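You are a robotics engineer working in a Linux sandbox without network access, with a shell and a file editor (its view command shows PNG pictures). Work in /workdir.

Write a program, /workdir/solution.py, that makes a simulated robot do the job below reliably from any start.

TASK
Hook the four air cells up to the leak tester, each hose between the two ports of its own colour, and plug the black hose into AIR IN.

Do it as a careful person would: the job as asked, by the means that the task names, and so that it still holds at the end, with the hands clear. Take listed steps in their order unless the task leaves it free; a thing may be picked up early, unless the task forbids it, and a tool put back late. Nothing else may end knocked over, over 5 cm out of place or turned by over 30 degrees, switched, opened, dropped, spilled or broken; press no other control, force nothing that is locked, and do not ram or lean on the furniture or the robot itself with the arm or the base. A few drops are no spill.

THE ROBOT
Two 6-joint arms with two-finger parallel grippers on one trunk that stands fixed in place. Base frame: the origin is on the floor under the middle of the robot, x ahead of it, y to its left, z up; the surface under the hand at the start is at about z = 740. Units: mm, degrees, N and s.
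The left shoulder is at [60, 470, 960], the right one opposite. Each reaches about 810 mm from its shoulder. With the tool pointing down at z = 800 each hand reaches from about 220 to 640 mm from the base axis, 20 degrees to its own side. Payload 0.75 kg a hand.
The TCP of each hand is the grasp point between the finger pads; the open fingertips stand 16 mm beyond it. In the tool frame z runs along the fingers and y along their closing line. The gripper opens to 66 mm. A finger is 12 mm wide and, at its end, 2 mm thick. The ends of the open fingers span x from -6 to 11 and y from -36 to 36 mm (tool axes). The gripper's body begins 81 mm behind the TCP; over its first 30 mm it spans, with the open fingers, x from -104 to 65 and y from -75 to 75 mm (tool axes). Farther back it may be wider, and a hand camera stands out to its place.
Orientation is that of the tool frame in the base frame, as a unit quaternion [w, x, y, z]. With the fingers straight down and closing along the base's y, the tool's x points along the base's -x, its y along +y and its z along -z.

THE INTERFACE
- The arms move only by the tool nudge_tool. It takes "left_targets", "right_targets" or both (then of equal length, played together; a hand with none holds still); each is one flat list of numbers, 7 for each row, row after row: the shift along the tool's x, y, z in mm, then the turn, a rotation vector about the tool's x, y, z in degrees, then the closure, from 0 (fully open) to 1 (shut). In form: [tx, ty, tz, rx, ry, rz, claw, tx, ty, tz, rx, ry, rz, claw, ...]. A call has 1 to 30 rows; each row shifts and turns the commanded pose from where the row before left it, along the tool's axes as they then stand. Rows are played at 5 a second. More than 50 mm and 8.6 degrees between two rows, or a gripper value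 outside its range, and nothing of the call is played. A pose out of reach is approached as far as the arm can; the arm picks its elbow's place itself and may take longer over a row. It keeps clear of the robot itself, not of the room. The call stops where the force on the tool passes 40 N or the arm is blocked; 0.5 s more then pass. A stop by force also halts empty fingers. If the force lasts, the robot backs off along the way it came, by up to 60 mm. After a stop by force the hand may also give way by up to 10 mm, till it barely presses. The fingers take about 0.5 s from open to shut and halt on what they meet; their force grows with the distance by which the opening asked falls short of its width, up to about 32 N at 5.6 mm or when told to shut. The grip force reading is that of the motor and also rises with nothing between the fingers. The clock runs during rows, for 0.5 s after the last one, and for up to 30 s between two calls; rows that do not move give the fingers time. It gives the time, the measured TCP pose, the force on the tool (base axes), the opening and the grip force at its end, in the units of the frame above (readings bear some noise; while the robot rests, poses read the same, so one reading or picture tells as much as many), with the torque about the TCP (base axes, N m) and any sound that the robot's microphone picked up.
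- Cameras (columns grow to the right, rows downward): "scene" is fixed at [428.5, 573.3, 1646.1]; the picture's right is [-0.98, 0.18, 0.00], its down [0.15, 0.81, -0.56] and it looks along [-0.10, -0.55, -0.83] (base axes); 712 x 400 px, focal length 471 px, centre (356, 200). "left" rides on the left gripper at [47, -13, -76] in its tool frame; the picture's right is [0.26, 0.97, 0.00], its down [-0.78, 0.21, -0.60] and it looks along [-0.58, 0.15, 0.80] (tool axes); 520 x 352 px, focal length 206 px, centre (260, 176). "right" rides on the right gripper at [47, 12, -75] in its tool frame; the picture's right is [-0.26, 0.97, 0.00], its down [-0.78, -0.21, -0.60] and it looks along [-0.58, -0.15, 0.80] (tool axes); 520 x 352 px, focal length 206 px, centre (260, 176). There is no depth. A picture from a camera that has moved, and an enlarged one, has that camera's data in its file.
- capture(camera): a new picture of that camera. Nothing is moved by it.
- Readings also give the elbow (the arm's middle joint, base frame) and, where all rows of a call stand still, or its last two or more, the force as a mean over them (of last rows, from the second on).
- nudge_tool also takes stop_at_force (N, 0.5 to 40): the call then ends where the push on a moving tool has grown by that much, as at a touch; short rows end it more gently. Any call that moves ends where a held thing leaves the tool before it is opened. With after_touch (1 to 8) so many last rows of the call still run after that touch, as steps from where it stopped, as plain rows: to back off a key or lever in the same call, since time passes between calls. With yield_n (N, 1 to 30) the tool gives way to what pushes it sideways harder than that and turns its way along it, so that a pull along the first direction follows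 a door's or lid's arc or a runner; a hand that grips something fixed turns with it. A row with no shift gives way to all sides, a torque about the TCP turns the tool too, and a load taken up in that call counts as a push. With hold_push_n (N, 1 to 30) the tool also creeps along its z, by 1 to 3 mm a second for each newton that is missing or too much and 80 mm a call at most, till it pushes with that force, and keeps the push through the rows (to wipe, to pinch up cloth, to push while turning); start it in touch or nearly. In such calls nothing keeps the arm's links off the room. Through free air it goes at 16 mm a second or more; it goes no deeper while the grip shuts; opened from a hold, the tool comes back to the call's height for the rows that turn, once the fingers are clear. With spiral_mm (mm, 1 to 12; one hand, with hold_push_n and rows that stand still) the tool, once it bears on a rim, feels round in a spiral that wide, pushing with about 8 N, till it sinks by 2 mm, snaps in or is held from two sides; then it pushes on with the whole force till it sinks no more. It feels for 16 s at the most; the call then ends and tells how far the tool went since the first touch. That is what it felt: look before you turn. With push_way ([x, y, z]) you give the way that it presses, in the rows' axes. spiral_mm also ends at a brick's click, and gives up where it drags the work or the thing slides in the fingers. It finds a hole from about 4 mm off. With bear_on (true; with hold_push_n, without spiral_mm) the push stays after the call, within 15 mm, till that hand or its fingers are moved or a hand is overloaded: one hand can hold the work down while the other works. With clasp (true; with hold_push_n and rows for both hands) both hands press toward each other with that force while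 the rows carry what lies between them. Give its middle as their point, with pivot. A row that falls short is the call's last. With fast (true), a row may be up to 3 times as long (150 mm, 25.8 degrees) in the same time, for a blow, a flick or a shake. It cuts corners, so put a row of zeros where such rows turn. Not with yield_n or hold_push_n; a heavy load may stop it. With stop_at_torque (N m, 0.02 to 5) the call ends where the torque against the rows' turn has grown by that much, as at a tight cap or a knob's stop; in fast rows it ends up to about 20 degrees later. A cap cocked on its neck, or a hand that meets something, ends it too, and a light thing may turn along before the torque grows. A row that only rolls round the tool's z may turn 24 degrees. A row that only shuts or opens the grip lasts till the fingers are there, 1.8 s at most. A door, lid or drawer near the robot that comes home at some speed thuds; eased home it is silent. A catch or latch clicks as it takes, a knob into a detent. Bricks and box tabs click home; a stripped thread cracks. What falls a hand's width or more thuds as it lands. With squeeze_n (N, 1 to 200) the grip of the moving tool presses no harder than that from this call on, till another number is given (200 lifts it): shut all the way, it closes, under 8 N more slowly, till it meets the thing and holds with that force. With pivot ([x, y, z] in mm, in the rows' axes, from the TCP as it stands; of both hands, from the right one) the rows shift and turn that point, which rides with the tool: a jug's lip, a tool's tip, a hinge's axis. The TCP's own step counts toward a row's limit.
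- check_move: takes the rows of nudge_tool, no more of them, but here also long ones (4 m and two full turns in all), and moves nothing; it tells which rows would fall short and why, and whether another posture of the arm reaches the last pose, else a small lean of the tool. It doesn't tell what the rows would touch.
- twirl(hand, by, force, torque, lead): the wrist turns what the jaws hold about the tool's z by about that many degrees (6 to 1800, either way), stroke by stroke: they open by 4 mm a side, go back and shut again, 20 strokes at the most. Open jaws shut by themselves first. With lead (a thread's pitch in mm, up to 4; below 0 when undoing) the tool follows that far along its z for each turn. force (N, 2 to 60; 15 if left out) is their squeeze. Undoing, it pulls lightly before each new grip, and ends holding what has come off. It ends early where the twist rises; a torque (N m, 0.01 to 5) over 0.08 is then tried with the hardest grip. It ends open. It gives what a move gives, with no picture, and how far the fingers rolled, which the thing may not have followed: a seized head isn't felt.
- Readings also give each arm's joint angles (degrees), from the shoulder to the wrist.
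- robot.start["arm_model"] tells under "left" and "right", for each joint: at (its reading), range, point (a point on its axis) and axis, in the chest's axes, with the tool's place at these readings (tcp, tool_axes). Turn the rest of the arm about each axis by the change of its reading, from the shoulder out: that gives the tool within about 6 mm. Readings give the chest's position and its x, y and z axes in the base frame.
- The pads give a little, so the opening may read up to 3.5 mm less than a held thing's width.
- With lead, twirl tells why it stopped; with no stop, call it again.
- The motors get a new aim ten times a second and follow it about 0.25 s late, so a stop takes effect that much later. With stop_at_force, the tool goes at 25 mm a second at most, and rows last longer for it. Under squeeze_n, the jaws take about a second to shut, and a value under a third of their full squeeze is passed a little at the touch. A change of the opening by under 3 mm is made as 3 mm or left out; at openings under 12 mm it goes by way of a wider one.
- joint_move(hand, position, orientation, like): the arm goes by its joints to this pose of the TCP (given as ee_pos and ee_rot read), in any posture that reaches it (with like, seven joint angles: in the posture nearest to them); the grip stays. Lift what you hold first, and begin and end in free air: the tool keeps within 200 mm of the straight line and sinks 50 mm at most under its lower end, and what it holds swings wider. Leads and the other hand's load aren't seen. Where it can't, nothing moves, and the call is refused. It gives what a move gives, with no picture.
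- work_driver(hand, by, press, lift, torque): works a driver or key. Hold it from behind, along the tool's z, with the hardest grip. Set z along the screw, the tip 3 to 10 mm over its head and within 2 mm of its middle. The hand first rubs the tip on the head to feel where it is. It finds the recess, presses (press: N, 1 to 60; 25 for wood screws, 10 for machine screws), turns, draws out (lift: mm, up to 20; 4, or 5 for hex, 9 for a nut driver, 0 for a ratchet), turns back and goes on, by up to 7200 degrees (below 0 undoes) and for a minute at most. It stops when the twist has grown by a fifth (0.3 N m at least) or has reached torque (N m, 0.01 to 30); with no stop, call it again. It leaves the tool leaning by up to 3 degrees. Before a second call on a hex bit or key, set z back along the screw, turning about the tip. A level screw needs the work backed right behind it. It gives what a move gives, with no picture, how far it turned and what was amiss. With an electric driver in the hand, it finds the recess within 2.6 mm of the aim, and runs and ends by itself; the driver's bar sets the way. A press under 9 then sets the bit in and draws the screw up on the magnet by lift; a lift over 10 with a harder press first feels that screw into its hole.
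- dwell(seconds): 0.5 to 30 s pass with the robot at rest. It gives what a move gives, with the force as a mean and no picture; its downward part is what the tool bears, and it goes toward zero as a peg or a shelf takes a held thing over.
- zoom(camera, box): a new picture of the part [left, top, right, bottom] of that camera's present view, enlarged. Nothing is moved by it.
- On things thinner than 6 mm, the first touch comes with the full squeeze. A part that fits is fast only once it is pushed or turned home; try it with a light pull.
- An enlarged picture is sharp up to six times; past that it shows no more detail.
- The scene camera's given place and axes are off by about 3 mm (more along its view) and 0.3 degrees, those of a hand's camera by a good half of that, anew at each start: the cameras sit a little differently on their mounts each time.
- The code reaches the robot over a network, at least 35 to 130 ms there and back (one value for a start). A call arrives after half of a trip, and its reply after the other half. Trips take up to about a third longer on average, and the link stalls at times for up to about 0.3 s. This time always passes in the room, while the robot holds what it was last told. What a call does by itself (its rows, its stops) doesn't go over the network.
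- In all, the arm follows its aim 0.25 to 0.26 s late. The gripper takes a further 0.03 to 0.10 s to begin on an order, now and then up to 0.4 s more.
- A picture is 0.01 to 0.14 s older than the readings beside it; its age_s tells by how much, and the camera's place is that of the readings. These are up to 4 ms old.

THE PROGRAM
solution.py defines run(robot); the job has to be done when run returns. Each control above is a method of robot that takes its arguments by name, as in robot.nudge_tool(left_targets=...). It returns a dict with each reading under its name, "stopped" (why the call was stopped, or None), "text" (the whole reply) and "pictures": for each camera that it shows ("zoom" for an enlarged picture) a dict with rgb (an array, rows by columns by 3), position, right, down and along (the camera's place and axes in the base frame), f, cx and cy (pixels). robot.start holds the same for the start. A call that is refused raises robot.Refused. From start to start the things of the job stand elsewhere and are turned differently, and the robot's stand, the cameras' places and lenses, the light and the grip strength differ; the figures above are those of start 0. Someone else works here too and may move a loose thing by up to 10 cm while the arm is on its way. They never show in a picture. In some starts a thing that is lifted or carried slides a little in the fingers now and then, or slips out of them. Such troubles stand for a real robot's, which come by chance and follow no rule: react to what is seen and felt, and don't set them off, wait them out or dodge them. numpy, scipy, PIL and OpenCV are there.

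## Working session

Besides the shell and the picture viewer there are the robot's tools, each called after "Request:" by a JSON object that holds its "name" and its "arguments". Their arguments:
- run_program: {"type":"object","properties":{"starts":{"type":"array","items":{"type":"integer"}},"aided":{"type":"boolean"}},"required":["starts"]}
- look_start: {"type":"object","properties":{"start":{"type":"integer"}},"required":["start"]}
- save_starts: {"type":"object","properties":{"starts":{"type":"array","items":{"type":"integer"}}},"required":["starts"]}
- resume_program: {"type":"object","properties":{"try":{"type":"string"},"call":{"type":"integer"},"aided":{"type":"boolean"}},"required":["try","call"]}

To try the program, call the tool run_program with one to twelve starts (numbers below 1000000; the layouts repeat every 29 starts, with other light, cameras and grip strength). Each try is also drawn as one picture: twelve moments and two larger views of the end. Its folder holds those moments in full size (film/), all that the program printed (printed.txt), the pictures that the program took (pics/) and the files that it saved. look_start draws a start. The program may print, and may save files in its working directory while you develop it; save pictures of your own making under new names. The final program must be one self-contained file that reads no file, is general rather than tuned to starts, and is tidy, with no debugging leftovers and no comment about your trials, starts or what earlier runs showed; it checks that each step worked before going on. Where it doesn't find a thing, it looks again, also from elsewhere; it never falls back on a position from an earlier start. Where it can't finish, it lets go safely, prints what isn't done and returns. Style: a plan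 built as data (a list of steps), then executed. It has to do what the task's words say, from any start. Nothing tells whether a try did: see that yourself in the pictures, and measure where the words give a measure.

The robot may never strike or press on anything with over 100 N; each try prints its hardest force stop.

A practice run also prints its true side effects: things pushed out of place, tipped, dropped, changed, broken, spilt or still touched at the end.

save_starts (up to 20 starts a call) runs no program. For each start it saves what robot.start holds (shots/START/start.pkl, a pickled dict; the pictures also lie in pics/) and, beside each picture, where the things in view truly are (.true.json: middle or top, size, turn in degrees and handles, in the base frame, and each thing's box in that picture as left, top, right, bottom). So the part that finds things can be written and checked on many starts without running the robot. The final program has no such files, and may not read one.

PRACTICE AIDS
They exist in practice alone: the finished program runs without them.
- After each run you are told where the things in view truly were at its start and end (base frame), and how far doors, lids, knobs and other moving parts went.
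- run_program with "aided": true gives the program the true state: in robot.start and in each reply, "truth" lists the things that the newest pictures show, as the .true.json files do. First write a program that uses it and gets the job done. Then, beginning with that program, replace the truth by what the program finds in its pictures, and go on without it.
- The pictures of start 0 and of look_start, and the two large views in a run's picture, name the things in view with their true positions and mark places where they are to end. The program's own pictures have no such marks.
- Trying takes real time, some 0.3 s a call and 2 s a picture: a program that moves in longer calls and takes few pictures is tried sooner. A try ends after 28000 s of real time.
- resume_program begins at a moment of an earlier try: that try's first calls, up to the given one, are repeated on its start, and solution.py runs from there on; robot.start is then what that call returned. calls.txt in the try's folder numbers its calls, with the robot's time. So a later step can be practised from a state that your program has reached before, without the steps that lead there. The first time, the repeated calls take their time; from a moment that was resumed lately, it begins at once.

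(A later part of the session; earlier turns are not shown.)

```bash
cd /workdir; sed -n 290,540p dev/p5_plug.py; cat dev/p6_plan.py dev/dbg.py
```

```text
        return self.home.shifted(self.port.R @ np.r_[depth - PLUG_TIP + PLUG_FACE, self.centre])

    def enter(self):
        """Takes the hole to be where the nipple now is."""
        self.centre, self.entered = self.tip()[1:], True

    def peck(self):
        """Sets the nipple at one likely spot after another, till it goes in."""
        misses = []
        self.arm.slide(self.pose(-21).shifted(8 * self.up), self.pose(-15))
        while len(misses) < 5 and holds_plug(self.arm):
            self.centre = likeliest_hole(misses)
            for depth in (-10, -6.5, -3.5, -3, -3, -2.5):
                self.arm.slide(self.pose(depth))
                dbg("align", depth, self.tip(), self.centre, self.arm.force)  #DBG
                if depth > -4 and np.linalg.norm(self.tip()[1:] - self.centre) < 0.7:
                    break
            self.push()
            if self.entered:
                return
            misses.append(self.tip()[1:])

    def push(self):
        """Feeds the plug on along the axis, pressing harder as it resists, till it snaps in or stands on the face."""
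        arm = self.arm
        force, trim, snaps, stops = 0.0, np.zeros(6), arm.snaps, 0
        for _ in range(24):
            depth = self.tip()[0]
            goal = arm.near(self.pose(depth + (2.5 if force < 7 else 1.5)))
            try:
                arm.send([goal + arm.lead(goal - arm.q) + arm.strain(self.port.p, force * self.way) + trim])
            except Setback:
                stops += 1
            reached = self.tip()[0]
            dbg("push", force, self.tip(), arm.force, arm.snaps > snaps)  #DBG
            if arm.snaps > snaps:
                self.entered = True
                self.end.panel.plugged.add(self.end.colour)
                return
            if reached > 3.5 and not self.entered:
                self.enter()
                trim[:] = 0
            trim += 0.5 * (arm.near(self.pose(reached)) - arm.q)
            if reached - depth < 1.5:
                force += 3.5 if np.linalg.norm(arm.force) < 35 else 7
            if force > (40 if self.entered else 11) or reached > 19 or stops > 1 or not holds_plug(arm):
                return

    def back_out(self):
        """Draws the plug back clear of the face, or lets go of it if it is stuck."""
        try:
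            self.arm.slide(self.pose(-10), self.pose(-17), stride=6)
        except Setback:
            self.let_go()
            raise

    def let_go(self):
        let_go(self.arm, -8 * self.way + 45 * self.up)


def let_go(arm, away):
    """Opens the fingers and draws the hand away."""
    arm.grip(TAKING_GAP)
    arm.slide(arm.tool().shifted(away))


def insert(cell, arm, end, held):
    """Carries the held plug to its port and feeds it in, measuring both anew for each go."""
    for go, aside in enumerate(np.array([22, -22, 30, -14]) * cell.arms[end.panel.hand].sign):
        roll = best_roll(cell, arm, end.port, held)
        if roll is None:
            raise Setback("%s sits badly in the fingers" % end)
        poses = [sighting_pose(end.port, held, roll, aside * share) for share in (1, -1, 0)]
        cell.go(arm, next(pose for pose in poses if arm.solve(pose) is not None))
        if not holds_plug(arm):
            raise Setback("%s has left the fingers" % end)
        view = arm.look(around(end.port.p, 30))
        cell.learn(arm, view, end.panel, {end.colour: fit_disc(view, end.colour, end.port, 6)})
        disc = fit_disc(view, end.colour, end.port, 4)
        keep("port", view, end.colour, marks=[end.port.p] + ([disc.p] if disc else []), port=end.port)  #DBG
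        dbg("port", disc and disc.p - end.port.p, "roll", roll, "room", arm.room(arm.q))  #DBG
        measured = measure_held(arm, end.colour, held)
        held = measured or held
        if measured is None or (disc is None and go == 0):
            continue
        home = plugging_pose(end.port, held, roll)
        if cell.clearance(home, 2 * PLUG_RADIUS) > -1 and arm.solve(home) is not None:
            feed = Feed(arm, end, disc or end.port, held, roll)
            end.offered = True
            with suppress(Setback):
                feed.peck()
            if feed.entered:
                return feed.let_go()
            feed.back_out()
    raise Setback("%s did not go in" % end)


def standing_out(cell, end):
    """Looks at a port: how far its plug stands out from home, or None if it holds none."""
    for yaw in (0, 25 * cell.arms[end.panel.hand].sign):
        view = cell.look_at(end.panel, end.port.apply(-12 * X), 35, yaw, (35, 25, 45, 15), (150, 200))
        port = fit_disc(view, end.colour, end.port, 4) or end.port

        def prior(pose):
            return [*(port.local(pose.p)[1:] / 0.8), *(np.degrees(pose.R[:, 0] @ port.R)[1:] / 2.5)]

        fits = [fit_plug(view, end.colour, port.varied([-PLUG_FACE - out, 0, 0, 0, 0, 0]), prior, (3, 1.5, 0.8))
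                for out in (0, 5, 10)]
        plug, agreement = max(fits, key=lambda fit: fit[1])
        keep("seat", view, end.colour, [plug], port=end.port)  #DBG
        dbg("seat", end.colour, agreement, port.local(plug.p) + PLUG_FACE * X, port.p - end.port.p)  #DBG
        if agreement > 0.4:
            return -port.local(plug.p)[0] - PLUG_FACE
    return None


def plugging_arms(cell, end):
    """The arms that reach the end's port, each with a plug's usual place in its fingers and the roll for that."""
    for arm in cell.arms_for(end.panel):
        held = Grasp(arm, TILT).held(level_frame((BENCH + PLUG_RADIUS) * Z, X))
        roll = best_roll(cell, arm, end.port, held, 3)
        if roll is not None:
            yield arm, held, roll


def take_hold(cell, end, out):
    """Grips a plug that stands so far out of its port."""
    for arm, held, roll in plugging_arms(cell, end):
        feed = Feed(arm, end, end.port, held, roll)
        pose = feed.home.shifted(-out * feed.way)
        arm.ask_gap(TAKING_GAP + 4)
        cell.go(arm, pose.shifted(-8 * feed.way + 45 * feed.up))
        arm.slide(pose.shifted(15 * feed.up), pose, stride=10, free=False)
        arm.grip(0)
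        feed = Feed(arm, end, end.port, measure_held(arm, end.colour, held) or held, roll)
        feed.enter()
        return feed
    raise Setback("%s is out of reach" % end)


def press_in(cell, end, out):
    """Pushes a plug home that stands out of its port."""
    feed = take_hold(cell, end, out)
    if holds_plug(feed.arm):
        feed.push()
    feed.let_go()


def take_out(cell, end, out):
    """Draws a plug out of its port and lays it down, to be rid of a hose that may be caught on its nipple."""
    others = other_hoses(cell, cell.overview(end.panel), end.colour)
    feed = take_hold(cell, end, out)
    feed.back_out()
    if holds_plug(feed.arm):
        lay_down(cell, feed.arm, end, feed.held, end.port.varied([-150, 0, BENCH + PLUG_RADIUS - PORT_HEIGHT, 0, 0, 0]), others)
    else:
        feed.let_go()


def lying_places(cell, end, plug, others):
    """Poses on the free bench that the plug may be moved to, the handiest first."""
    x, y, _ = cell.tester.pose.local(plug.p)
    spots = cell.tester.pose.apply([(u, y + v, BENCH + PLUG_RADIUS - PORT_HEIGHT)
                                    for u in np.arange(-BENCH_DEPTH + 45, -85, 12) for v in np.arange(-240, 241, 20)])
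    fast = anchor(cell, end)
    if fast:
        spots = spots[np.linalg.norm(spots - fast[0], axis=1) < max(fast[1], np.linalg.norm(plug.p - fast[0]) - 10)]
    tree = cKDTree(np.vstack([others, np.zeros(3)])[:, :2])
    places = []
    for yaw in range(-90, 91, 15):
        axis = heading(yaw)
        gaps = np.min([tree.query((spots + s * axis)[:, :2])[0] for s in (-22, 0, 18)], 0)
        moves = spots - plug.p
        costs = (np.linalg.norm(moves, axis=1) + 1.5 * np.maximum(0, -moves @ plug.R[:, 0])
                 + 2 * angle_between(axis, plug.R[:, 0]) + 12 * np.maximum(0, 24 - gaps))
        places += [(cost, spot, axis) for cost, spot in zip(costs, spots)]
    return (level_frame(spot, axis) for _, spot, axis in sorted(places, key=lambda place: place[0]))


def lay_down(cell, arm, end, held, plug, others):
    """Lays the held plug, which came from the pose plug, where it can be taken for plugging in."""
    takers = [Grasp(taker, TILT) for taker, _, _ in plugging_arms(cell, end)]
    for place in lying_places(cell, end, plug, others):
        if any(all(taker.ease(cell, place.varied([0, 0, 0, 0, 0, yaw])) > 15 for yaw in (10, -10)) for taker in takers):
            pose = place @ held.inverse()
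            pose = pose.shifted(max(0, BENCH + 2.5 - pose.apply(finger_points(TAKING_GAP))[:, 2].min()) * Z)
            if cell.clearance(pose, TAKING_GAP) > 8 and arm.solve(pose) is not None:
                dbg("lay", place.p, yaw_of(place.R[:, 0]))  #DBG
                cell.go(arm, pose.shifted(25 * Z))
                arm.slide(pose, stride=10, free=False)
                return let_go(arm, 45 * Z)
    raise Setback("there is no place to lay %s" % end)


def drags(cell, end, plug):
    """Ways to draw a hose's end toward the middle of the free bench: a stretch to pinch, a grasp and a shift."""
    view = cell.overview(end.panel, 170)
    fast = anchor(cell, end)
    stretches = find_stretches(view, end.colour, lambda points: cell.on_bench(points, 0))
    if end.colour == "black":
        stretches = [stretch for stretch in stretches if np.linalg.norm(stretch.p - fast[0]) < fast[1] + 60]
    keep("hose", view, marks=[s.p for s in stretches])  #DBG
    if not stretches:
        return
    root = fast[0] if fast else end.port.apply(-1000 * cell.arms[end.panel.hand].sign * Y)
    tail = plug.p if plug else max((stretch.p for stretch in stretches), key=lambda p: np.linalg.norm(p - root))
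    others = cKDTree(np.vstack([other_hoses(cell, view, end.colour), np.zeros(3), *[place for _, place in end.misses]]))
    stretches = [stretch for stretch in stretches if 45 < np.linalg.norm(stretch.p - tail) < 330]
    for stretch in sorted(stretches, key=lambda s: np.linalg.norm(s.p - tail) + 15 * max(0, 20 - others.query(s.p)[0])):
        grasp = moving_grasp(cell, end, stretch, (0, 12, 20))
        (x, y, _), (tail_x, tail_y, _) = cell.tester.pose.local([stretch.p, tail])
        across = np.clip(x - 1.2 * (tail_x + BENCH_DEPTH / 2), 45 - BENCH_DEPTH, -70) - x
        for share in (1, 0.7) if grasp else ():
            shift = share * cell.tester.pose.R @ [across, np.copysign(70, y - tail_y), 0]
            if grasp.ease(cell, stretch.shifted(shift)) > 4:
                yield stretch, grasp, shift


def drag_clear(cell, end, plug):
    """Frees a plug that cannot be gripped, or is not to be seen, by drawing its hose along."""
    end.drags += 1
    for stretch, grasp, shift in drags(cell, end, plug):
        dbg("DRAG", stretch.p, grasp.arm.side, grasp.tilt, grasp.lean, grasp.flip, shift)  #DBG
        arm = grasp.arm
        end.misses.append((None, stretch.p))
        arm.ask_gap(30)
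        cell.go(arm, grasp.pose(stretch, rise=32))
        view = arm.look(around(stretch.p, 45))
        seen = find_stretches(view, end.colour, lambda points: np.linalg.norm(points - stretch.p, axis=1) < 40)
        keep("hose", view, marks=[s.p for s in seen])  #DBG
        seen = min(seen, key=lambda other: np.linalg.norm(other.p - stretch.p), default=None)
        if seen is None:
            raise Setback("the %s hose is not where it was seen" % end.colour)
        stretch = level_frame(seen.p, seen.R[:, 0] * np.sign(seen.R[:, 0] @ stretch.R[:, 0]))
        if grasp.ease(cell, stretch) < 1:
            raise Setback("the %s hose is out of reach" % end.colour)
        pinch(grasp, stretch, 2 * HOSE_RADIUS)
        arm.slide(grasp.pose(stretch, rise=45), stride=20)
        if arm.gap < 1.5:
            raise Setback("the %s hose is not in the fingers" % end.colour)
        arm.slide(*[grasp.pose(stretch).shifted(share * shift + up * Z) for share, up in ((0.5, 40), (1, 30), (1, 6))], free=False)
        return let_go(arm, 45 * Z)
    raise Setback("%s %s" % (end, "cannot be gripped where it lies" if plug else "was not found"))


# ------------------------------------------------------------------ the job

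def survey(cell, panel):
    cell.survey(panel)


def bring_in(cell, end):
    """Draws an end back that hangs over the bench's edge, where it might take its hose down."""
    for _ in range(3):
        plug, _ = locate(cell, end)
        if plug and end.panel.pose.local(plug.p)[0] > -BENCH_DEPTH:
            return
        drag_clear(cell, end, plug)


def rescue(cell, end):
    """Connects an end out of turn if it has come near the bench's edge."""
    if not end.done and to_edge(cell, cell.overview(end.panel), end) < EDGE_MARGIN:
        connect(cell, end)


def choose_grasp(cell, end, plug):
    """A grasp that has not failed here yet, and whether it serves for plugging in or only for moving the plug."""
    missed = [grasp for grasp, place in end.misses if np.linalg.norm(place - plug.p) < 20]
    grasp = plugging_grasp(cell, end, plug, missed) if len(missed) < 2 else None
    if grasp or len(missed) > 2:
        return grasp, True
    steep = (35, 42) if end.drags > 1 else ()       # less sure than drawing the hose along
    return moving_grasp(cell, end, plug, (0, 12, 20, 28, *steep), missed), False


def connect(cell, end):
    """Brings a hose's end into its port, by way of a handier place on the bench if need be."""
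    if end.offered and seat(cell, end):
        return
    for _ in range(5):
        plug, others = locate(cell, end)
        grasp, direct = choose_grasp(cell, end, plug) if plug else (None, False)
        if grasp is None:
            drag_clear(cell, end, plug)
            continue
        arm = grasp.arm
        dbg("GRASP", arm.side, grasp.tilt, grasp.lean, grasp.flip, "direct" if direct else "move", "ease", grasp.ease(cell, plug))  #DBG
        end.misses.append((grasp, plug.p))
        plug = line_up(cell, grasp, end, plug)
        held = pick_up(cell, grasp, plug)
        if not holds_plug(arm):
            raise Setback("%s is not in the fingers" % end)
        try:
            if direct:
                insert(cell, arm, end, held)
        finally:
            if holds_plug(arm):
                lay_down(cell, arm, end, held, plug, others)
        if direct:
            if not seat(cell, end):
                raise Setback("%s is not in its port" % end)
            return
    raise Setback("%s could not be laid ready" % end)


def seat(cell, end):
    """Tells whether the end's port holds its plug, home. One that stands out, or was not heard to snap, is pushed on.

    If that does not help, it is taken out again.
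    """
    for pushes in range(3):
        out = standing_out(cell, end)
        if out is not None and (out < 3 and end.done or out < 1.5 and pushes == 2):
            end.panel.plugged.add(end.colour)
            return True
        end.panel.plugged.discard(end.colour)
        if out is None:
            break
        if pushes == 2:
            take_out(cell, end, out)
        else:
            press_in(cell, end, max(out, 0))
    end.offered = False
    return False


def secure(cell, end):
    """Looks once more at an end, and connects it anew if it has come out."""
    end.offered = True
    connect(cell, end)


def withdraw(cell):
    """Lets go of anything that is still held, just over the bench, and parks both arms."""
    for arm in cell.arms.values():
        if arm.claw == 1:
            low = arm.tool().shifted((BENCH + 22 - arm.tool().p[2]) * Z)
            with suppress(Setback):
                if arm.gap > 3 and cell.clearance(low) > 15:
                    arm.slide(low, free=False)
            with suppress(Setback):
                let_go(arm, 40 * Z)
        try:
            cell.park(arm)
        except Setback:
            for q in (cell.raised(arm, arm.q), arm.rest):
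                with suppress(Setback):
                    arm.jump(q)


@dataclass
class Step:
    stage: int
    action: callable
    subject: object
    tries: int


def make_plan(cell):
    """The steps of the job.

    Ends that might slide off the bench go first, then those close by a panel, which others would bury,
    then the rest in an order in which no hose crosses a free port.
    """
    hoses, room = [], {}
    for panel in cell.panels:
        view = cell.overview(panel)
        ends = [End(panel, colour) for colour in COLOURS]
        room.update({end: to_edge(cell, view, end) for end in ends})
        hoses += sorted(ends, key=lambda end: (room[end] < BENCH_DEPTH - 95,
                                               panel.slots[end.colour] * cell.arms[panel.hand].sign))
    hoses.sort(key=lambda end: np.clip(room[end], 0, EDGE_MARGIN))
    mates = {end: other for end, other in itertools.permutations(hoses, 2) if other.colour == end.colour}
    supply = End(cell.tester, "black")
    return [*[Step(1, bring_in, end, 3) for end in hoses if room[end] < 0],
            *[step for end in hoses for step in (Step(2, connect, end, 9), Step(2, rescue, mates[end], 3))],
            *[Step(3, secure, end, 6) for end in reversed(hoses)],
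            Step(4, connect, supply, 9),
            *[Step(5, secure, end, 6) for end in (*hoses, supply) if end.panel is cell.tester]]


def execute(cell, plan):
    """Carries out the steps. One that fails is tried again: at once, or every third time at the end of its stage.

    Gives the last setback of each subject that was given up.
    """
    given_up = {}
    while plan:
        step = plan.pop(0)
        dbg("=====", step.action.__name__, step.subject, step.tries, "t", max(a.reply["time"] for a in cell.arms.values()))  #DBG
        try:
            step.action(cell, step.subject)
            given_up.pop(step.subject, None)
        except Setback as setback:
            dbg("SETBACK", setback)  #DBG
            withdraw(cell)
            step.tries -= 1
            if step.tries == 0:
                given_up[step.subject] = setback
            else:
                plan.insert(0 if step.tries % 3 else sum(other.stage <= step.stage for other in plan), step)
    return given_up


def run(robot):
  try:  #DBG
    cell = Cell(robot)
    given_up = execute(cell, [Step(0, survey, panel, 3) for panel in cell.panels])
    if given_up:
        print("Not done: no hose is plugged in.")
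    else:
        given_up = execute(cell, make_plan(cell))
    withdraw(cell)
    for subject, setback in given_up.items():
        print("Not done: %s (%s)." % (subject, setback))
    print("time", max(a.reply["time"] for a in cell.arms.values()))  #DBG
  finally: dump()  #DBG

import pickle, time
TRACE = []
np.set_printoptions(suppress=True, linewidth=200, precision=2)
def trace(*a):
    TRACE.append(tuple(x.copy() if isinstance(x, np.ndarray) else ({k: v for k, v in x.items() if k != 'pictures'} if isinstance(x, dict) else x) for x in a))
LOGF = []
def dbg(*a):
    if not LOGF: LOGF.append(open('dbg.txt', 'w'))
    print(*[('%.2f' % x if isinstance(x, (float, np.floating)) else x) for x in a], file=LOGF[0], flush=True)
NPIC = [0]
def keep(tag, view, colour=None, plugs=(), marks=(), **more):
    NPIC[0] += 1
    im = view.rgb.astype(np.uint8).copy()
    for plug in plugs:
        if plug is None: continue
        pts, _ = plug_outline(view, plug)
        for p in view.project(plug.apply(np.vstack([pts, PLUG_TIP * X]))): cv2.circle(im, tuple(int(round(np.clip(a, -9e3, 9e3))) for a in p), 1, (255, 0, 255), -1)
    for m in marks: cv2.circle(im, tuple(int(round(np.clip(a, -9e3, 9e3))) for a in view.project(m)), 1, (0, 255, 255), -1)
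    cv2.imwrite('v%03d_%s.jpg' % (NPIC[0], tag), im[..., ::-1])
    pk = lambda q: None if q is None else (q.p, q.R)
    TRACE.append(('view', NPIC[0], tag, dict(rgb=view.rgb.astype(np.uint8), f=view.f, centre=view.centre, pose=pk(view.pose), tool=pk(view.tool), joints=view.joints, colour=colour, plugs=[pk(q) for q in plugs], **{k: pk(v) if isinstance(v, Pose) else v for k, v in more.items()})))
    dbg('  pic', NPIC[0], tag)
def dump():
    pickle.dump(TRACE, open('trace.pkl', 'wb'))
```

```bash
cd /workdir; ls -la runs/020_start135 ; ls runs/020_start135/pics | wc -l; tail -8 runs/020_start135/calls.txt | cut -c1-250; cat tmp/lg.sh; cat tmp/lib.py
```

```text
total 7228
drwxr-xr-x  4 agent agent    4096 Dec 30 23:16 .
drwxr-xr-x 63 agent agent    4096 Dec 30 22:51 ..
-rw-r--r--  1 agent agent    8384 Jan  1  1970 calls.txt
-rw-r--r--  1 agent agent   14022 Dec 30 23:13 dbg.txt
drwxr-xr-x  2 agent agent    4096 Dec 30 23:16 film
-rw-r--r--  1 agent agent 1449533 Jan  1  1970 film.png
drwxr-xr-x  2 agent agent    4096 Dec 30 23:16 pics
-rw-r--r--  1 agent agent       0 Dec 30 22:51 printed.txt
-rw-r--r--  1 agent agent   76883 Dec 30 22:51 solution.py
-rw-r--r--  1 agent agent   62223 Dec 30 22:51 v001_survey.jpg
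-rw-r--r--  1 agent agent   62483 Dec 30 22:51 v002_cal.jpg
-rw-r--r--  1 agent agent   57218 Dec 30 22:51 v003_cal.jpg
-rw-r--r--  1 agent agent   61549 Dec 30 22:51 v004_cal.jpg
-rw-r--r--  1 agent agent   58648 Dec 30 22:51 v005_cal.jpg
-rw-r--r--  1 agent agent   57619 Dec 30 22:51 v006_cal.jpg
-rw-r--r--  1 agent agent   56389 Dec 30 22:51 v007_cal.jpg
-rw-r--r--  1 agent agent   58038 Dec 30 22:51 v008_cal.jpg
-rw-r--r--  1 agent agent   56325 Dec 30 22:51 v009_cal.jpg
-rw-r--r--  1 agent agent   74082 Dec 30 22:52 v010_survey.jpg
-rw-r--r--  1 agent agent   74270 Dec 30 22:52 v011_cal.jpg
-rw-r--r--  1 agent agent   62667 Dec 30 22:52 v012_cal.jpg
-rw-r--r--  1 agent agent   56015 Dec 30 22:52 v013_cal.jpg
-rw-r--r--  1 agent agent   53876 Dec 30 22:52 v014_cal.jpg
-rw-r--r--  1 agent agent   61089 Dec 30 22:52 v015_cal.jpg
-rw-r--r--  1 agent agent   50786 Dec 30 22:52 v016_cal.jpg
-rw-r--r--  1 agent agent   63187 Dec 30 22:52 v017_cal.jpg
-rw-r--r--  1 agent agent   51557 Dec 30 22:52 v018_cal.jpg
-rw-r--r--  1 agent agent   63693 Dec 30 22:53 v019_cal.jpg
-rw-r--r--  1 agent agent   65557 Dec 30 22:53 v020_cal.jpg
-rw-r--r--  1 agent agent   69679 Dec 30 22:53 v021_cal.jpg
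-rw-r--r--  1 agent agent   84264 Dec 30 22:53 v022_seek.jpg
-rw-r--r--  1 agent agent   83770 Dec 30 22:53 v023_seek.jpg
-rw-r--r--  1 agent agent   84420 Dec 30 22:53 v024_seek.jpg
-rw-r--r--  1 agent agent   84218 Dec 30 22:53 v025_seek.jpg
-rw-r--r--  1 agent agent   81181 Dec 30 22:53 v026_seek.jpg
-rw-r--r--  1 agent agent   81396 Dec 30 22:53 v027_seek.jpg
-rw-r--r--  1 agent agent   81403 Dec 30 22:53 v028_seek.jpg
-rw-r--r--  1 agent agent   81329 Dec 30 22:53 v029_seek.jpg
-rw-r--r--  1 agent agent   83856 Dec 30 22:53 v030_seek.jpg
-rw-r--r--  1 agent agent   57721 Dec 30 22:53 v031_seek.jpg
-rw-r--r--  1 agent agent   51660 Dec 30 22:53 v032_seek.jpg
-rw-r--r--  1 agent agent   83803 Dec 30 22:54 v033_seek.jpg
-rw-r--r--  1 agent agent   57692 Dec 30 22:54 v034_seek.jpg
-rw-r--r--  1 agent agent   51060 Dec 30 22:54 v035_seek.jpg
-rw-r--r--  1 agent agent   88394 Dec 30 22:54 v036_hose.jpg
-rw-r--r--  1 agent agent   47827 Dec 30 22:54 v037_hose.jpg
-rw-r--r--  1 agent agent   85021 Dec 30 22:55 v038_seek.jpg
-rw-r--r--  1 agent agent   51616 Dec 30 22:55 v039_seek.jpg
-rw-r--r--  1 agent agent   53316 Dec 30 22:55 v040_seek.jpg
-rw-r--r--  1 agent agent   45196 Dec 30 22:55 v041_port.jpg
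-rw-r--r--  1 agent agent   49598 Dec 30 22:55 v042_held.jpg
-rw-r--r--  1 agent agent   54332 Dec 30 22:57 v043_seat.jpg
-rw-r--r--  1 agent agent   54259 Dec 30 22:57 v044_held.jpg
-rw-r--r--  1 agent agent   54715 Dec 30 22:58 v045_seat.jpg
-rw-r--r--  1 agent agent   80928 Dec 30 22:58 v046_seek.jpg
-rw-r--r--  1 agent agent   83297 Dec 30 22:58 v047_seek.jpg
-rw-r--r--  1 agent agent   52939 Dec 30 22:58 v048_seek.jpg
-rw-r--r--  1 agent agent   87356 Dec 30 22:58 v049_hose.jpg
-rw-r--r--  1 agent agent   48202 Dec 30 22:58 v050_hose.jpg
-rw-r--r--  1 agent agent   84512 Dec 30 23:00 v051_seek.jpg
-rw-r--r--  1 agent agent   52387 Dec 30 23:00 v052_seek.jpg
-rw-r--r--  1 agent agent   49615 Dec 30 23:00 v053_seek.jpg
-rw-r--r--  1 agent agent   46806 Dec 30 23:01 v054_port.jpg
-rw-r--r--  1 agent agent   49543 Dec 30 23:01 v055_held.jpg
-rw-r--r--  1 agent agent   54014 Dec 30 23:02 v056_seat.jpg
-rw-r--r--  1 agent agent   80033 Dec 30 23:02 v057_seek.jpg
-rw-r--r--  1 agent agent   83627 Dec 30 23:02 v058_seek.jpg
-rw-r--r--  1 agent agent   50940 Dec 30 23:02 v059_seek.jpg
-rw-r--r--  1 agent agent   48974 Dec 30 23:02 v060_seek.jpg
-rw-r--r--  1 agent agent   44007 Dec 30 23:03 v061_port.jpg
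-rw-r--r--  1 agent agent   50127 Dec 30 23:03 v062_held.jpg
-rw-r--r--  1 agent agent   43964 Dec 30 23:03 v063_port.jpg
-rw-r--r--  1 agent agent   51791 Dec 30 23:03 v064_held.jpg
-rw-r--r--  1 agent agent   53686 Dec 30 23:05 v065_seat.jpg
-rw-r--r--  1 agent agent   79859 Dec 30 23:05 v066_seek.jpg
-rw-r--r--  1 agent agent   83648 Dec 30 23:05 v067_seek.jpg
-rw-r--r--  1 agent agent   48229 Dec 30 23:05 v068_seek.jpg
-rw-r--r--  1 agent agent   52895 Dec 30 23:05 v069_seek.jpg
-rw-r--r--  1 agent agent   47622 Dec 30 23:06 v070_port.jpg
-rw-r--r--  1 agent agent   54121 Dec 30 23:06 v071_held.jpg
-rw-r--r--  1 agent agent   53393 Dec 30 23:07 v072_seat.jpg
-rw-r--r--  1 agent agent   78798 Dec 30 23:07 v073_seek.jpg
-rw-r--r--  1 agent agent   78816 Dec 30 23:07 v074_seek.jpg
-rw-r--r--  1 agent agent   82504 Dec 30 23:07 v075_seek.jpg
-rw-r--r--  1 agent agent   49728 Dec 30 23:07 v076_seek.jpg
-rw-r--r--  1 agent agent   59496 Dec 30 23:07 v077_seek.jpg
-rw-r--r--  1 agent agent   60217 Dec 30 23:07 v078_seek.jpg
-rw-r--r--  1 agent agent   54644 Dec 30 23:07 v079_seek.jpg
-rw-r--r--  1 agent agent   57872 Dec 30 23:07 v080_seek.jpg
-rw-r--r--  1 agent agent   57952 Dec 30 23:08 v081_seek.jpg
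-rw-r--r--  1 agent agent   53029 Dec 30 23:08 v082_seek.jpg
-rw-r--r--  1 agent agent   87864 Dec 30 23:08 v083_hose.jpg
-rw-r--r--  1 agent agent   50784 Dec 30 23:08 v084_hose.jpg
-rw-r--r--  1 agent agent   77128 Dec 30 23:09 v085_seek.jpg
-rw-r--r--  1 agent agent   52470 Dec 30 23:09 v086_seek.jpg
-rw-r--r--  1 agent agent   55339 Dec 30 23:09 v087_seek.jpg
-rw-r--r--  1 agent agent   45695 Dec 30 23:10 v088_port.jpg
-rw-r--r--  1 agent agent   52038 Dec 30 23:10 v089_held.jpg
-rw-r--r--  1 agent agent   47548 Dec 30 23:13 v090_seat.jpg
172
387 497.7 s nudge_tool
388 498.5 s nudge_tool
389 501.5 s nudge_tool
390 503.0 s nudge_tool
391 503.8 s nudge_tool
392 504.2 s zoom
393 517.1 s nudge_tool
394 517.1 s zoom
#!/bin/bash
# lg.sh run from to
sed -n "$2,$3p" /workdir/runs/$1/dbg.txt | grep -v "^cal\|^above\|^lifted\|^align -[63]\|^resync" | sed 's/(the readings.*one//; s/  */ /g; s/ False$//' | awk '/^ pic/{p=p" "$2; next} {print $0 (p?"  #"p:""); p=""}' | cut -c1-140
import sol
from sol import *
sol.keep=lambda *a,**k:None; sol.dbg=lambda *a:None
class Rb:
    def joint_move(s,**k): return s.start
    def __init__(s,st): s.start=st
def start(n): return pickle.load(open(f'/workdir/shots/{n}/start.pkl','rb'))
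def load(run): return pickle.load(open(f'/workdir/runs/{run}/trace.pkl','rb'))
def mkview(d):
    p,R=d['pose']
    v=View(dict(rgb=d['rgb'],f=d['f'],cx=d['centre'][0]+.5,cy=d['centre'][1]+.5,position=p,right=R[:,0],down=R[:,1],along=R[:,2]))
    v.tool=d['tool'] and Pose(*d['tool']); v.joints=d['joints']; return v
def views(T,tag=''): return [(e[1],e[2],mkview(e[3]),e[3]) for e in T if e[0]=='view' and e[2].startswith(tag)]
def mkcell(T):
    c=Cell(Rb(start(0))); e=[e for e in T if e[0]=='state'][-1]
    for a,(o,m) in zip(c.arms.values(),e[1]): a.offsets,a.mount_error=o,m
    for P,(p,R,s) in zip(c.panels,e[2]): P.pose,P.slots=Pose(p,R),s
    return c
```

```bash
cd /workdir; for d in runs/020_*; do echo $d $(stat -c %y $d/v001* | cut -c12-19) $(stat -c %y $d/dbg.txt | cut -c12-19) $(wc -l < $d/calls.txt) $(ls $d/pics | tail -1) $(ls $d/trace.pkl 2>/dev/null); done; tail -30 runs/020_start135/dbg.txt | cut -c1-200; tail -30 runs/020_start135/calls.txt | tr '\n' ';'; nproc; free -g; ls -la --time-style=full-iso runs/020_start135/v08[5-9]* runs/020_start135/v09* runs/020_start135/dbg.txt runs/020_start135/pics | tail -12
```

```text
runs/020_start116 22:50:29 23:28:06 608 659_zoom.png runs/020_start116/trace.pkl
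runs/020_start122 22:49:48 23:27:08 566 613_zoom.png runs/020_start122/trace.pkl
runs/020_start124 22:49:51 23:24:20 542 589_zoom.png runs/020_start124/trace.pkl
runs/020_start125 22:49:44 23:25:22 534 581_zoom.png runs/020_start125/trace.pkl
runs/020_start128 22:50:27 23:24:57 507 555_zoom.png runs/020_start128/trace.pkl
runs/020_start133 22:51:14 23:29:11 597 648_zoom.png runs/020_start133/trace.pkl
runs/020_start134 22:51:16 23:22:54 490 536_zoom.png runs/020_start134/trace.pkl
runs/020_start135 22:51:22 23:13:46 394 436_zoom.png
runs/020_start136 22:51:10 23:26:36 548 596_zoom.png runs/020_start136/trace.pkl
runs/020_start137 22:50:32 23:23:53 488 532_zoom.png runs/020_start137/trace.pkl
runs/020_start138 22:49:47 23:20:29 490 535_zoom.png runs/020_start138/trace.pkl
runs/020_start2 22:50:34 23:24:18 545 592_zoom.png runs/020_start2/trace.pkl
GRASP right 40 0 0.00 direct ease 18.81
  pic 87 seek
seek [(343.9, -349.4, 747.7, -76, -4)]
above [-1.02  0.06 -1.2 ]
down 2 [2.05 0.38 2.18] [-9.1 -5.3 17.2]
shut [2.96 0.63 3.  ] 14.40
lifted 14.40 back 25.00
cal right 1 [ 0.9   0.29  0.14 -2.6   0.02  0.57] [-1.47  0.42  4.01] [ 462.47 -306.05  783.44] 0.20 res [0.1]
  pic 88 port
port [ 0.23 -0.02 -0.02] roll -12 room 26.50
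  pic 89 held
held 0.86 1 [-2.85  0.08 13.39] was [ 0.53 -0.   16.47] yaw -0.27 tilt 44.08 gap 14.40
align -10 [-10.03   0.83  -1.22] [0. 0.] [-8.2 -6.8  6. ]
align -6.50 [-6.39  0.64  0.09] [0. 0.] [-7.2 -7.4  4.8]
align -3.50 [-3.17  1.01  0.84] [0. 0.] [-5.5 -4.5  4.9]
align -3 [-2.67  1.01  0.94] [0. 0.] [-4.4 -4.8 -1.3]
align -3 [-2.92 -0.3  -0.5 ] [0. 0.] [ 4.6  7.8 -6.3]
push 0.00 [-0.49 -1.28 -0.35] [-7.6 -5.7  6.7] False
push 0.00 [2.52 0.15 0.12] [-8.5 -8.1  5.1] False
push 0.00 [3.89 0.2  0.16] [-12.6  -6.6   6.5] False
push 3.50 [5.09 0.12 0.06] [-15.8  -9.3   9.6] False
push 7.00 [7.09 0.1  0.09] [-14.9  -9.1   6.1] False
push 7.00 [7.5  0.06 0.11] [-17.5  -6.4   6.3] False
push 10.50 [ 8.37  0.23 -0.09] [-20.4  -7.3   6.6] False
push 14.00 [ 8.88  0.19 -0.07] [-22.3  -8.    5.7] False
push 17.50 [ 9.79  0.   -0.05] [-26.3  -8.1   7.3] False
push 21.00 [12.48 -0.04  0.08] [-24.3  -5.5   3.2] True
  pic 90 seat
seat red 0.61 [-0.78  0.17  0.19] [ 0.51 -0.05  0.1 ]
===== connect the yellow hose's plug for the rack 9 t 503.80
365 476.9 s nudge_tool;366 480.5 s nudge_tool;367 481.3 s nudge_tool;368 481.3 s zoom;369 482.7 s nudge_tool;370 482.7 s zoom;371 484.3 s nudge_tool;372 485.1 s nudge_tool;373 485.8 s nudge_tool;374 486.7 s nudge_tool;375 487.4 s nudge_tool;376 488.2 s nudge_tool;377 489.1 s nudge_tool;378 489.9 s nudge_tool;379 490.7 s nudge_tool;380 491.4 s nudge_tool;381 492.2 s nudge_tool;382 493.0 s nudge_tool;383 494.0 s nudge_tool;384 494.7 s nudge_tool;385 495.5 s nudge_tool;386 496.9 s nudge_tool;387 497.7 s nudge_tool;388 498.5 s nudge_tool;389 501.5 s nudge_tool;390 503.0 s nudge_tool;391 503.8 s nudge_tool;392 504.2 s zoom;393 517.1 s nudge_tool;394 517.1 s zoom;2
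               total        used        free      shared  buff/cache   available
Mem:               3           0           3           0           0           3
Swap:              0           0           0
-rw-r--r-- 1 agent agent    198 1970-01-01 00:00:00.000000000 +0000 397_zoom.json
-rw-r--r-- 1 agent agent 264501 1970-01-01 00:00:00.000000000 +0000 397_zoom.png
-rw-r--r-- 1 agent agent    198 1970-01-01 00:00:00.000000000 +0000 400_zoom.json
-rw-r--r-- 1 agent agent 273954 1970-01-01 00:00:00.000000000 +0000 400_zoom.png
-rw-r--r-- 1 agent agent    198 1970-01-01 00:00:00.000000000 +0000 409_zoom.json
-rw-r--r-- 1 agent agent 259465 1970-01-01 00:00:00.000000000 +0000 409_zoom.png
-rw-r--r-- 1 agent agent    198 1970-01-01 00:00:00.000000000 +0000 411_zoom.json
-rw-r--r-- 1 agent agent 266169 1970-01-01 00:00:00.000000000 +0000 411_zoom.png
-rw-r--r-- 1 agent agent    194 1970-01-01 00:00:00.000000000 +0000 434_zoom.json
-rw-r--r-- 1 agent agent 260102 1970-01-01 00:00:00.000000000 +0000 434_zoom.png
-rw-r--r-- 1 agent agent    199 1970-01-01 00:00:00.000000000 +0000 436_zoom.json
-rw-r--r-- 1 agent agent 413707 1970-01-01 00:00:00.000000000 +0000 436_zoom.png
```

View /workdir/runs/020_start135/pics/436_zoom.png

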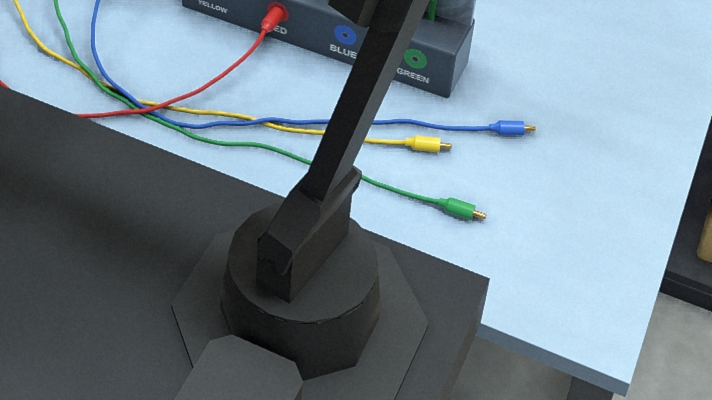

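```bash
cd /workdir; tmp/lg.sh 020_start133 120 200 | grep -v "^push\|^align"; echo; grep -n "SETBACK\|STOP\|ASTRAY" runs/020_*/dbg.txt | cut -c1-220
```

```text
port None roll 0 room 19.83  # 44
held 0.72 1 [ 7.12 0.45 20.99] was [ 6.27 0. 21.98] yaw -1.03 tilt 40.15 gap 13.70  # 45
port [ 1.15 0.06 -1.29] roll 0 room 27.67  # 46
held 0.86 1 [ 7.17 0.51 20.7 ] was [ 7.12 0.45 20.99] yaw -0.99 tilt 40.16 gap 13.70  # 47
STOP stopped in row 1 (right hand): the held thing left the tool; the commanded pose is now the measured one [] [514.2 -60.97 803.76]
SETBACK the blue hose's plug for the tester has left the fingers
===== connect the blue hose's plug for the tester 8 t 216.60
seat blue 0.00 [-174.99 0.03 0.16] [ 0.87 0.06 -1.36]  # 48
seat blue 0.00 [-173.03 0.03 0.12] [ 1.4 0.11 -0.95]  # 49
seek [(527.7, -10.7, 748.0, 14, -4)]  # 50
seek [(518.9, -17.8, 745.8, 22, -1)]  # 51
GRASP right 40 0 0.00 direct ease 13.43
seek [(521.1, -15.6, 748.0, 18, -4)]  # 52
STOP stopped in row 4 (right hand): the force on the tool passed its limit at 40 N [] [513.74 -8.83 784.76]
SETBACK the right arm was held up
===== connect the blue hose's plug for the tester 7 t 254.40
seek [(516.8, -13.3, 748.0, -5, 5)]  # 53
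seek [(507.5, -22.1, 747.8, 16, -6)]  # 54
GRASP right 34 0 0.00 direct ease 19.38
seek [(511.4, -18.5, 747.2, 15, -5)]  # 55
down 2 [ 3.74 -0.32 3.07] [ -8.8 -12.9 10.2]
shut [ 5.83 -1.72 3.07] 14.80
port None roll 12 room 21.36  # 56
held 0.73 1 [ 4.78 0.51 13.03] was [ 4.52 0. 13.87] yaw -0.55 tilt 34.36 gap 14.80  # 57
port [ 1.06 0.22 -1.2 ] roll 12 room 17.92  # 58
held 0.90 1 [ 4.89 0.59 12.54] was [ 4.78 0.51 13.03] yaw -0.90 tilt 35.49 gap 14.80  # 59
seat blue 0.71 [-0.64 -0.26 -0.02] [ 1.27 0.29 -1.3 ]  # 60

runs/020_start116/dbg.txt:109:STOP stopped in row 1 (left hand): the force on the tool passed its limit at 40 N (the readings are from after the stop); the commanded pose is now the measured one [] [441.17   0.93 794.55]
runs/020_start116/dbg.txt:353:SETBACK the blue hose's plug for the rack sits badly in the fingers
runs/020_start122/dbg.txt:169:STOP stopped in row 1 (left hand): the force on the tool passed its limit at 40 N (the readings are from after the stop); the commanded pose is now the measured one [] [488.15   3.26 797.8 ]
runs/020_start122/dbg.txt:172:STOP stopped in row 2 (left hand): the force on the tool passed its limit at 40 N (the readings are from after the stop); the commanded pose is now the measured one [] [491.86   3.13 799.14]
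runs/020_start122/dbg.txt:221:STOP stopped in row 1 (left hand): the force on the tool passed its limit at 40 N (the readings are from after the stop); the commanded pose is now the measured one [] [484.61  58.13 800.15]
runs/020_start122/dbg.txt:225:STOP stopped in row 1 (left hand): the force on the tool passed its limit at 40 N (the readings are from after the stop); the commanded pose is now the measured one [] [485.87  58.4  800.42]
runs/020_start122/dbg.txt:258:SETBACK the yellow hose's plug for the rack is not in the fingers
runs/020_start122/dbg.txt:408:STOP stopped in row 1 (right hand): the force on the tool passed its limit at 40 N (the readings are from after the stop); the commanded pose is now the measured one [] [ 487.46 -314.15  793
runs/020_start122/dbg.txt:412:STOP stopped in row 1 (right hand): the force on the tool passed its limit at 40 N (the readings are from after the stop); the commanded pose is now the measured one [] [ 491.84 -314.12  793
runs/020_start124/dbg.txt:216:STOP stopped in row 1 (left hand): the force on the tool passed its limit at 40 N (the readings are from after the stop); the commanded pose is now the measured one [] [491.68 156.58 793.6 ]
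runs/020_start124/dbg.txt:219:STOP stopped in row 1 (left hand): the force on the tool passed its limit at 40 N (the readings are from after the stop); the commanded pose is now the measured one [] [493.84 156.47 793.76]
runs/020_start124/dbg.txt:239:SETBACK the blue hose's plug for the tester was not found
runs/020_start124/dbg.txt:252:SETBACK the blue hose's plug for the tester was not found
runs/020_start124/dbg.txt:265:SETBACK the blue hose's plug for the tester was not found
runs/020_start125/dbg.txt:143:STOP stopped in row 1 (left hand): the force on the tool passed its limit at 40 N (the readings are from after the stop); the commanded pose is now the measured one [] [493.29  -3.45 798.68]
runs/020_start125/dbg.txt:217:STOP stopped in row 1 (left hand): the force on the tool passed its limit at 40 N (the readings are from after the stop); the commanded pose is now the measured one [] [491.14 166.38 793.57]
runs/020_start125/dbg.txt:221:STOP stopped in row 1 (left hand): the force on the tool passed its limit at 40 N (the readings are from after the stop); the commanded pose is now the measured one [] [494.69 166.29 793.86]
runs/020_start128/dbg.txt:247:STOP stopped in row 1 (right hand): the force on the tool passed its limit at 40 N (the readings are from after the stop); the commanded pose is now the measured one [] [537.54 -85.99 796.65
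runs/020_start128/dbg.txt:370:STOP stopped in row 1 (right hand): the force on the tool passed its limit at 40 N (the readings are from after the stop); the commanded pose is now the measured one [] [ 541.84 -333.74  793
runs/020_start133/dbg.txt:90:STOP stopped in row 1 (left hand): the force on the tool passed its limit at 40 N (the readings are from after the stop); the commanded pose is now the measured one [] [532.66   0.45 795.94]
runs/020_start133/dbg.txt:142:STOP stopped in row 1 (right hand): the held thing left the tool; the commanded pose is now the measured one [] [514.2  -60.97 803.76]
runs/020_start133/dbg.txt:144:SETBACK the blue hose's plug for the tester has left the fingers
runs/020_start133/dbg.txt:158:STOP stopped in row 4 (right hand): the force on the tool passed its limit at 40 N (the readings are from after the stop); the commanded pose is now the measured one [] [513.74  -8.83 784.76
runs/020_start133/dbg.txt:160:SETBACK the right arm was held up
runs/020_start135/dbg.txt:113:STOP stopped in row 1 (right hand): the force on the tool passed its limit at 40 N (the readings are from after the stop); the commanded pose is now the measured one [] [435.86  48.74 795.8 
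runs/020_start135/dbg.txt:117:STOP stopped in row 1 (right hand): the arm was blocked; the commanded pose is now the measured one [] [436.59  48.8  795.69]
runs/020_start2/dbg.txt:192:STOP stopped in row 1 (left hand): the force on the tool passed its limit at 40 N (the readings are from after the stop); the commanded pose is now the measured one [] [442.44 -58.58 796.34]
runs/020_start2/dbg.txt:232:STOP stopped in row 1 (left hand): the force on the tool passed its limit at 40 N (the readings are from after the stop); the commanded pose is now the measured one [] [441.13  52.45 798.95]
```

```bash
cd /workdir; R=runs/020_start124; cat tmp/m.py; python3 tmp/m.py tmp/a.png 3 0.8 $R/v061* $R/v062* $R/v063* $R/v064* $R/v065* $R/v066*; grep -n "=====" $R/dbg.txt | cut -c1-90 | head -40; head -60 $R/dbg.txt | grep seek; tmp/lg.sh 020_start124 290 460 | grep -v "^push\|^align" | grep -A14 "blue hose's plug for the tester" | head -40
```

```text
import sys, numpy as np, cv2
from PIL import Image
# usage: m.py out cols scale files...
out,cols,sc=sys.argv[1],int(sys.argv[2]),float(sys.argv[3]); fs=sys.argv[4:]
ims=[]
for f in fs:
    a=np.array(Image.open(f).convert('RGB'))
    a=cv2.resize(a,(int(520*sc),int(352*sc)),interpolation=cv2.INTER_AREA if sc<1 else cv2.INTER_CUBIC) if a.shape[1]==520 else cv2.resize(a,(int(520*sc),int(520*sc*a.shape[0]/a.shape[1])),interpolation=cv2.INTER_AREA)
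    c=np.zeros((int(352*sc),int(520*sc),3),np.uint8); h=min(c.shape[0],a.shape[0]); c[:h]=a[:h]
    cv2.putText(c,f.split('/')[-1][:-4],(3,12),0,.42,(255,0,255),1); ims.append(c)
while len(ims)%cols: ims.append(ims[0]*0)
Image.fromarray(np.vstack([np.hstack(ims[i:i+cols]) for i in range(0,len(ims),cols)])).save(out)
1:===== survey the tester 3 t 3.20
19:===== survey the rack 3 t 31.20
59:===== connect the green hose's plug for the tester 9 t 81.50
90:===== rescue the green hose's plug for the rack 3 t 120.80
128:===== connect the green hose's plug for the rack 9 t 167.70
131:===== rescue the green hose's plug for the tester 3 t 169.40
132:===== connect the red hose's plug for the tester 9 t 169.40
168:===== rescue the red hose's plug for the rack 3 t 216.10
171:===== connect the yellow hose's plug for the tester 9 t 220.50
224:===== rescue the yellow hose's plug for the rack 3 t 292.70
227:===== connect the blue hose's plug for the tester 9 t 297.10
240:===== connect the blue hose's plug for the tester 8 t 316.00
253:===== connect the blue hose's plug for the tester 7 t 335.30
266:===== rescue the blue hose's plug for the rack 3 t 353.90
269:===== connect the blue hose's plug for the rack 9 t 353.90
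304:===== rescue the blue hose's plug for the tester 3 t 394.90
307:===== connect the yellow hose's plug for the rack 9 t 399.40
342:===== rescue the yellow hose's plug for the tester 3 t 440.50
343:===== connect the red hose's plug for the rack 9 t 440.50
377:===== rescue the red hose's plug for the tester 3 t 499.60
378:===== connect the blue hose's plug for the tester 6 t 499.60
410:===== secure the red hose's plug for the rack 6 t 549.80
413:===== secure the yellow hose's plug for the rack 6 t 559.60
416:===== secure the blue hose's plug for the rack 6 t 562.50
419:===== secure the blue hose's plug for the tester 6 t 566.30
422:===== secure the yellow hose's plug for the tester 6 t 576.10
425:===== secure the red hose's plug for the tester 6 t 579.80
428:===== secure the green hose's plug for the rack 6 t 582.50
431:===== secure the green hose's plug for the tester 6 t 593.20
434:===== connect the black hose's plug for the tester 9 t 603.20
466:===== secure the green hose's plug for the tester 6 t 653.90
469:===== secure the red hose's plug for the tester 6 t 657.80
472:===== secure the yellow hose's plug for the tester 6 t 661.30
475:===== secure the blue hose's plug for the tester 6 t 664.30
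478:===== secure the black hose's plug for the tester 6 t 667.70
  pic 22 seek
seek [(299.3, 301.7, 748.0, 95, -1)]
  pic 23 seek
seek [(458.4, 250.1, 748.0, 84, -2)]
  pic 24 seek
seek [(277.7, 222.5, 748.0, 91, 2)]
  pic 25 seek
seek [(389.6, 157.7, 748.0, 88, 2)]
  pic 26 seek
seek [(349.0, -331.1, 748.0, -85, 0)]
  pic 27 seek
seek [(403.0, -381.8, 748.0, -89, 0)]
  pic 28 seek
seek [(293.1, -411.4, 748.0, -88, -2)]
  pic 29 seek
seek [(454.0, -467.3, 748.0, -86, -2)]
  pic 30 seek
===== rescue the blue hose's plug for the tester 3 t 394.90
seek [(388.6, 185.1, 748.0, 87, 1)]  # 86
===== connect the yellow hose's plug for the rack 9 t 399.40
seek [(405.6, -367.6, 748.0, -88, 0)]  # 87
seek [(414.4, -368.8, 745.7, -87, -1)]  # 88
GRASP right 40 0 0.00 direct ease 18.81
seek [(414.4, -368.7, 746.0, -87, 1)]  # 89
down 2 [ 2.31 1.28 -0.8 ] [-12. -7.1 9.3]
down 4.50 [ 2.29 1.07 -0.72] [ 4.7 4.8 12.8]
shut [ 2.19 1.38 -0.7 ] 14.50
port [ 0.05 0.17 -0.04] roll 0 room 32.40  # 90
held 0.90 1 [-2.72 -0.25 16.06] was [-2.99 -0. 16.75] yaw -0.19 tilt 39.36 gap 14.50  # 91
seat yellow 0.65 [-0.22 -0.21 0.22] [ 0.03 -0.38 -0. ]  # 92
===== rescue the yellow hose's plug for the tester 3 t 440.50
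===== connect the red hose's plug for the rack 9 t 440.50
--
===== connect the blue hose's plug for the tester 6 t 499.60
seek [(417.9, 246.7, 748.0, 58, 0)]  # 99
seek [(421.4, 246.5, 745.6, 58, 1)]  # 100
GRASP left 40 0 0.00 direct ease 18.81
seek [(421.9, 247.9, 745.3, 58, 3)]  # 101
down 2 [ 2.09 -0.84 0.29] [-10.4 9.8 11.5]
shut [ 2.4 -1.14 0.68] 14.50
port [ 0.41 -0.14 -0.24] roll -12 room 19.61  # 102
held 0.85 1 [-0.79 -0.36 14.33] was [-0.81 0. 17.64] yaw -0.02 tilt 39.71 gap 14.50  # 103
seat blue 0.73 [-0.96 -0.05 -0.02] [ 1.12 0.4 -0.88]  # 104
===== secure the red hose's plug for the rack 6 t 549.80
seat red 0.68 [-0.64 -0.13 -0.1 ] [-0.16 -0.08 -0.04]  # 105
===== secure the yellow hose's plug for the rack 6 t 559.60
seat yellow 0.67 [-0.3 -0.16 0.21] [-0.22 -0.13 0.12]  # 106
===== secure the blue hose's plug for the rack 6 t 562.50
--
===== secure the blue hose's plug for the tester 6 t 566.30
seat blue 0.72 [-0.75 -0.07 -0.1 ] [ 0.55 -0.1 -0.76]  # 108
===== secure the yellow hose's plug for the tester 6 t 576.10
seat yellow 0.71 [-0.81 0. 0.07] [ 0.05 -0.15 -0.15]  # 109
===== secure the red hose's plug for the tester 6 t 579.80
seat red 0.69 [-1.02 -0.2 0.1 ] [ 0.86 0.13 -1.05]  # 110
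===== secure the green hose's plug for the rack 6 t 582.50
seat green 0.65 [-1.4 0.24 -0.01] [-0.46 -0.47 -0.02]  # 111
```

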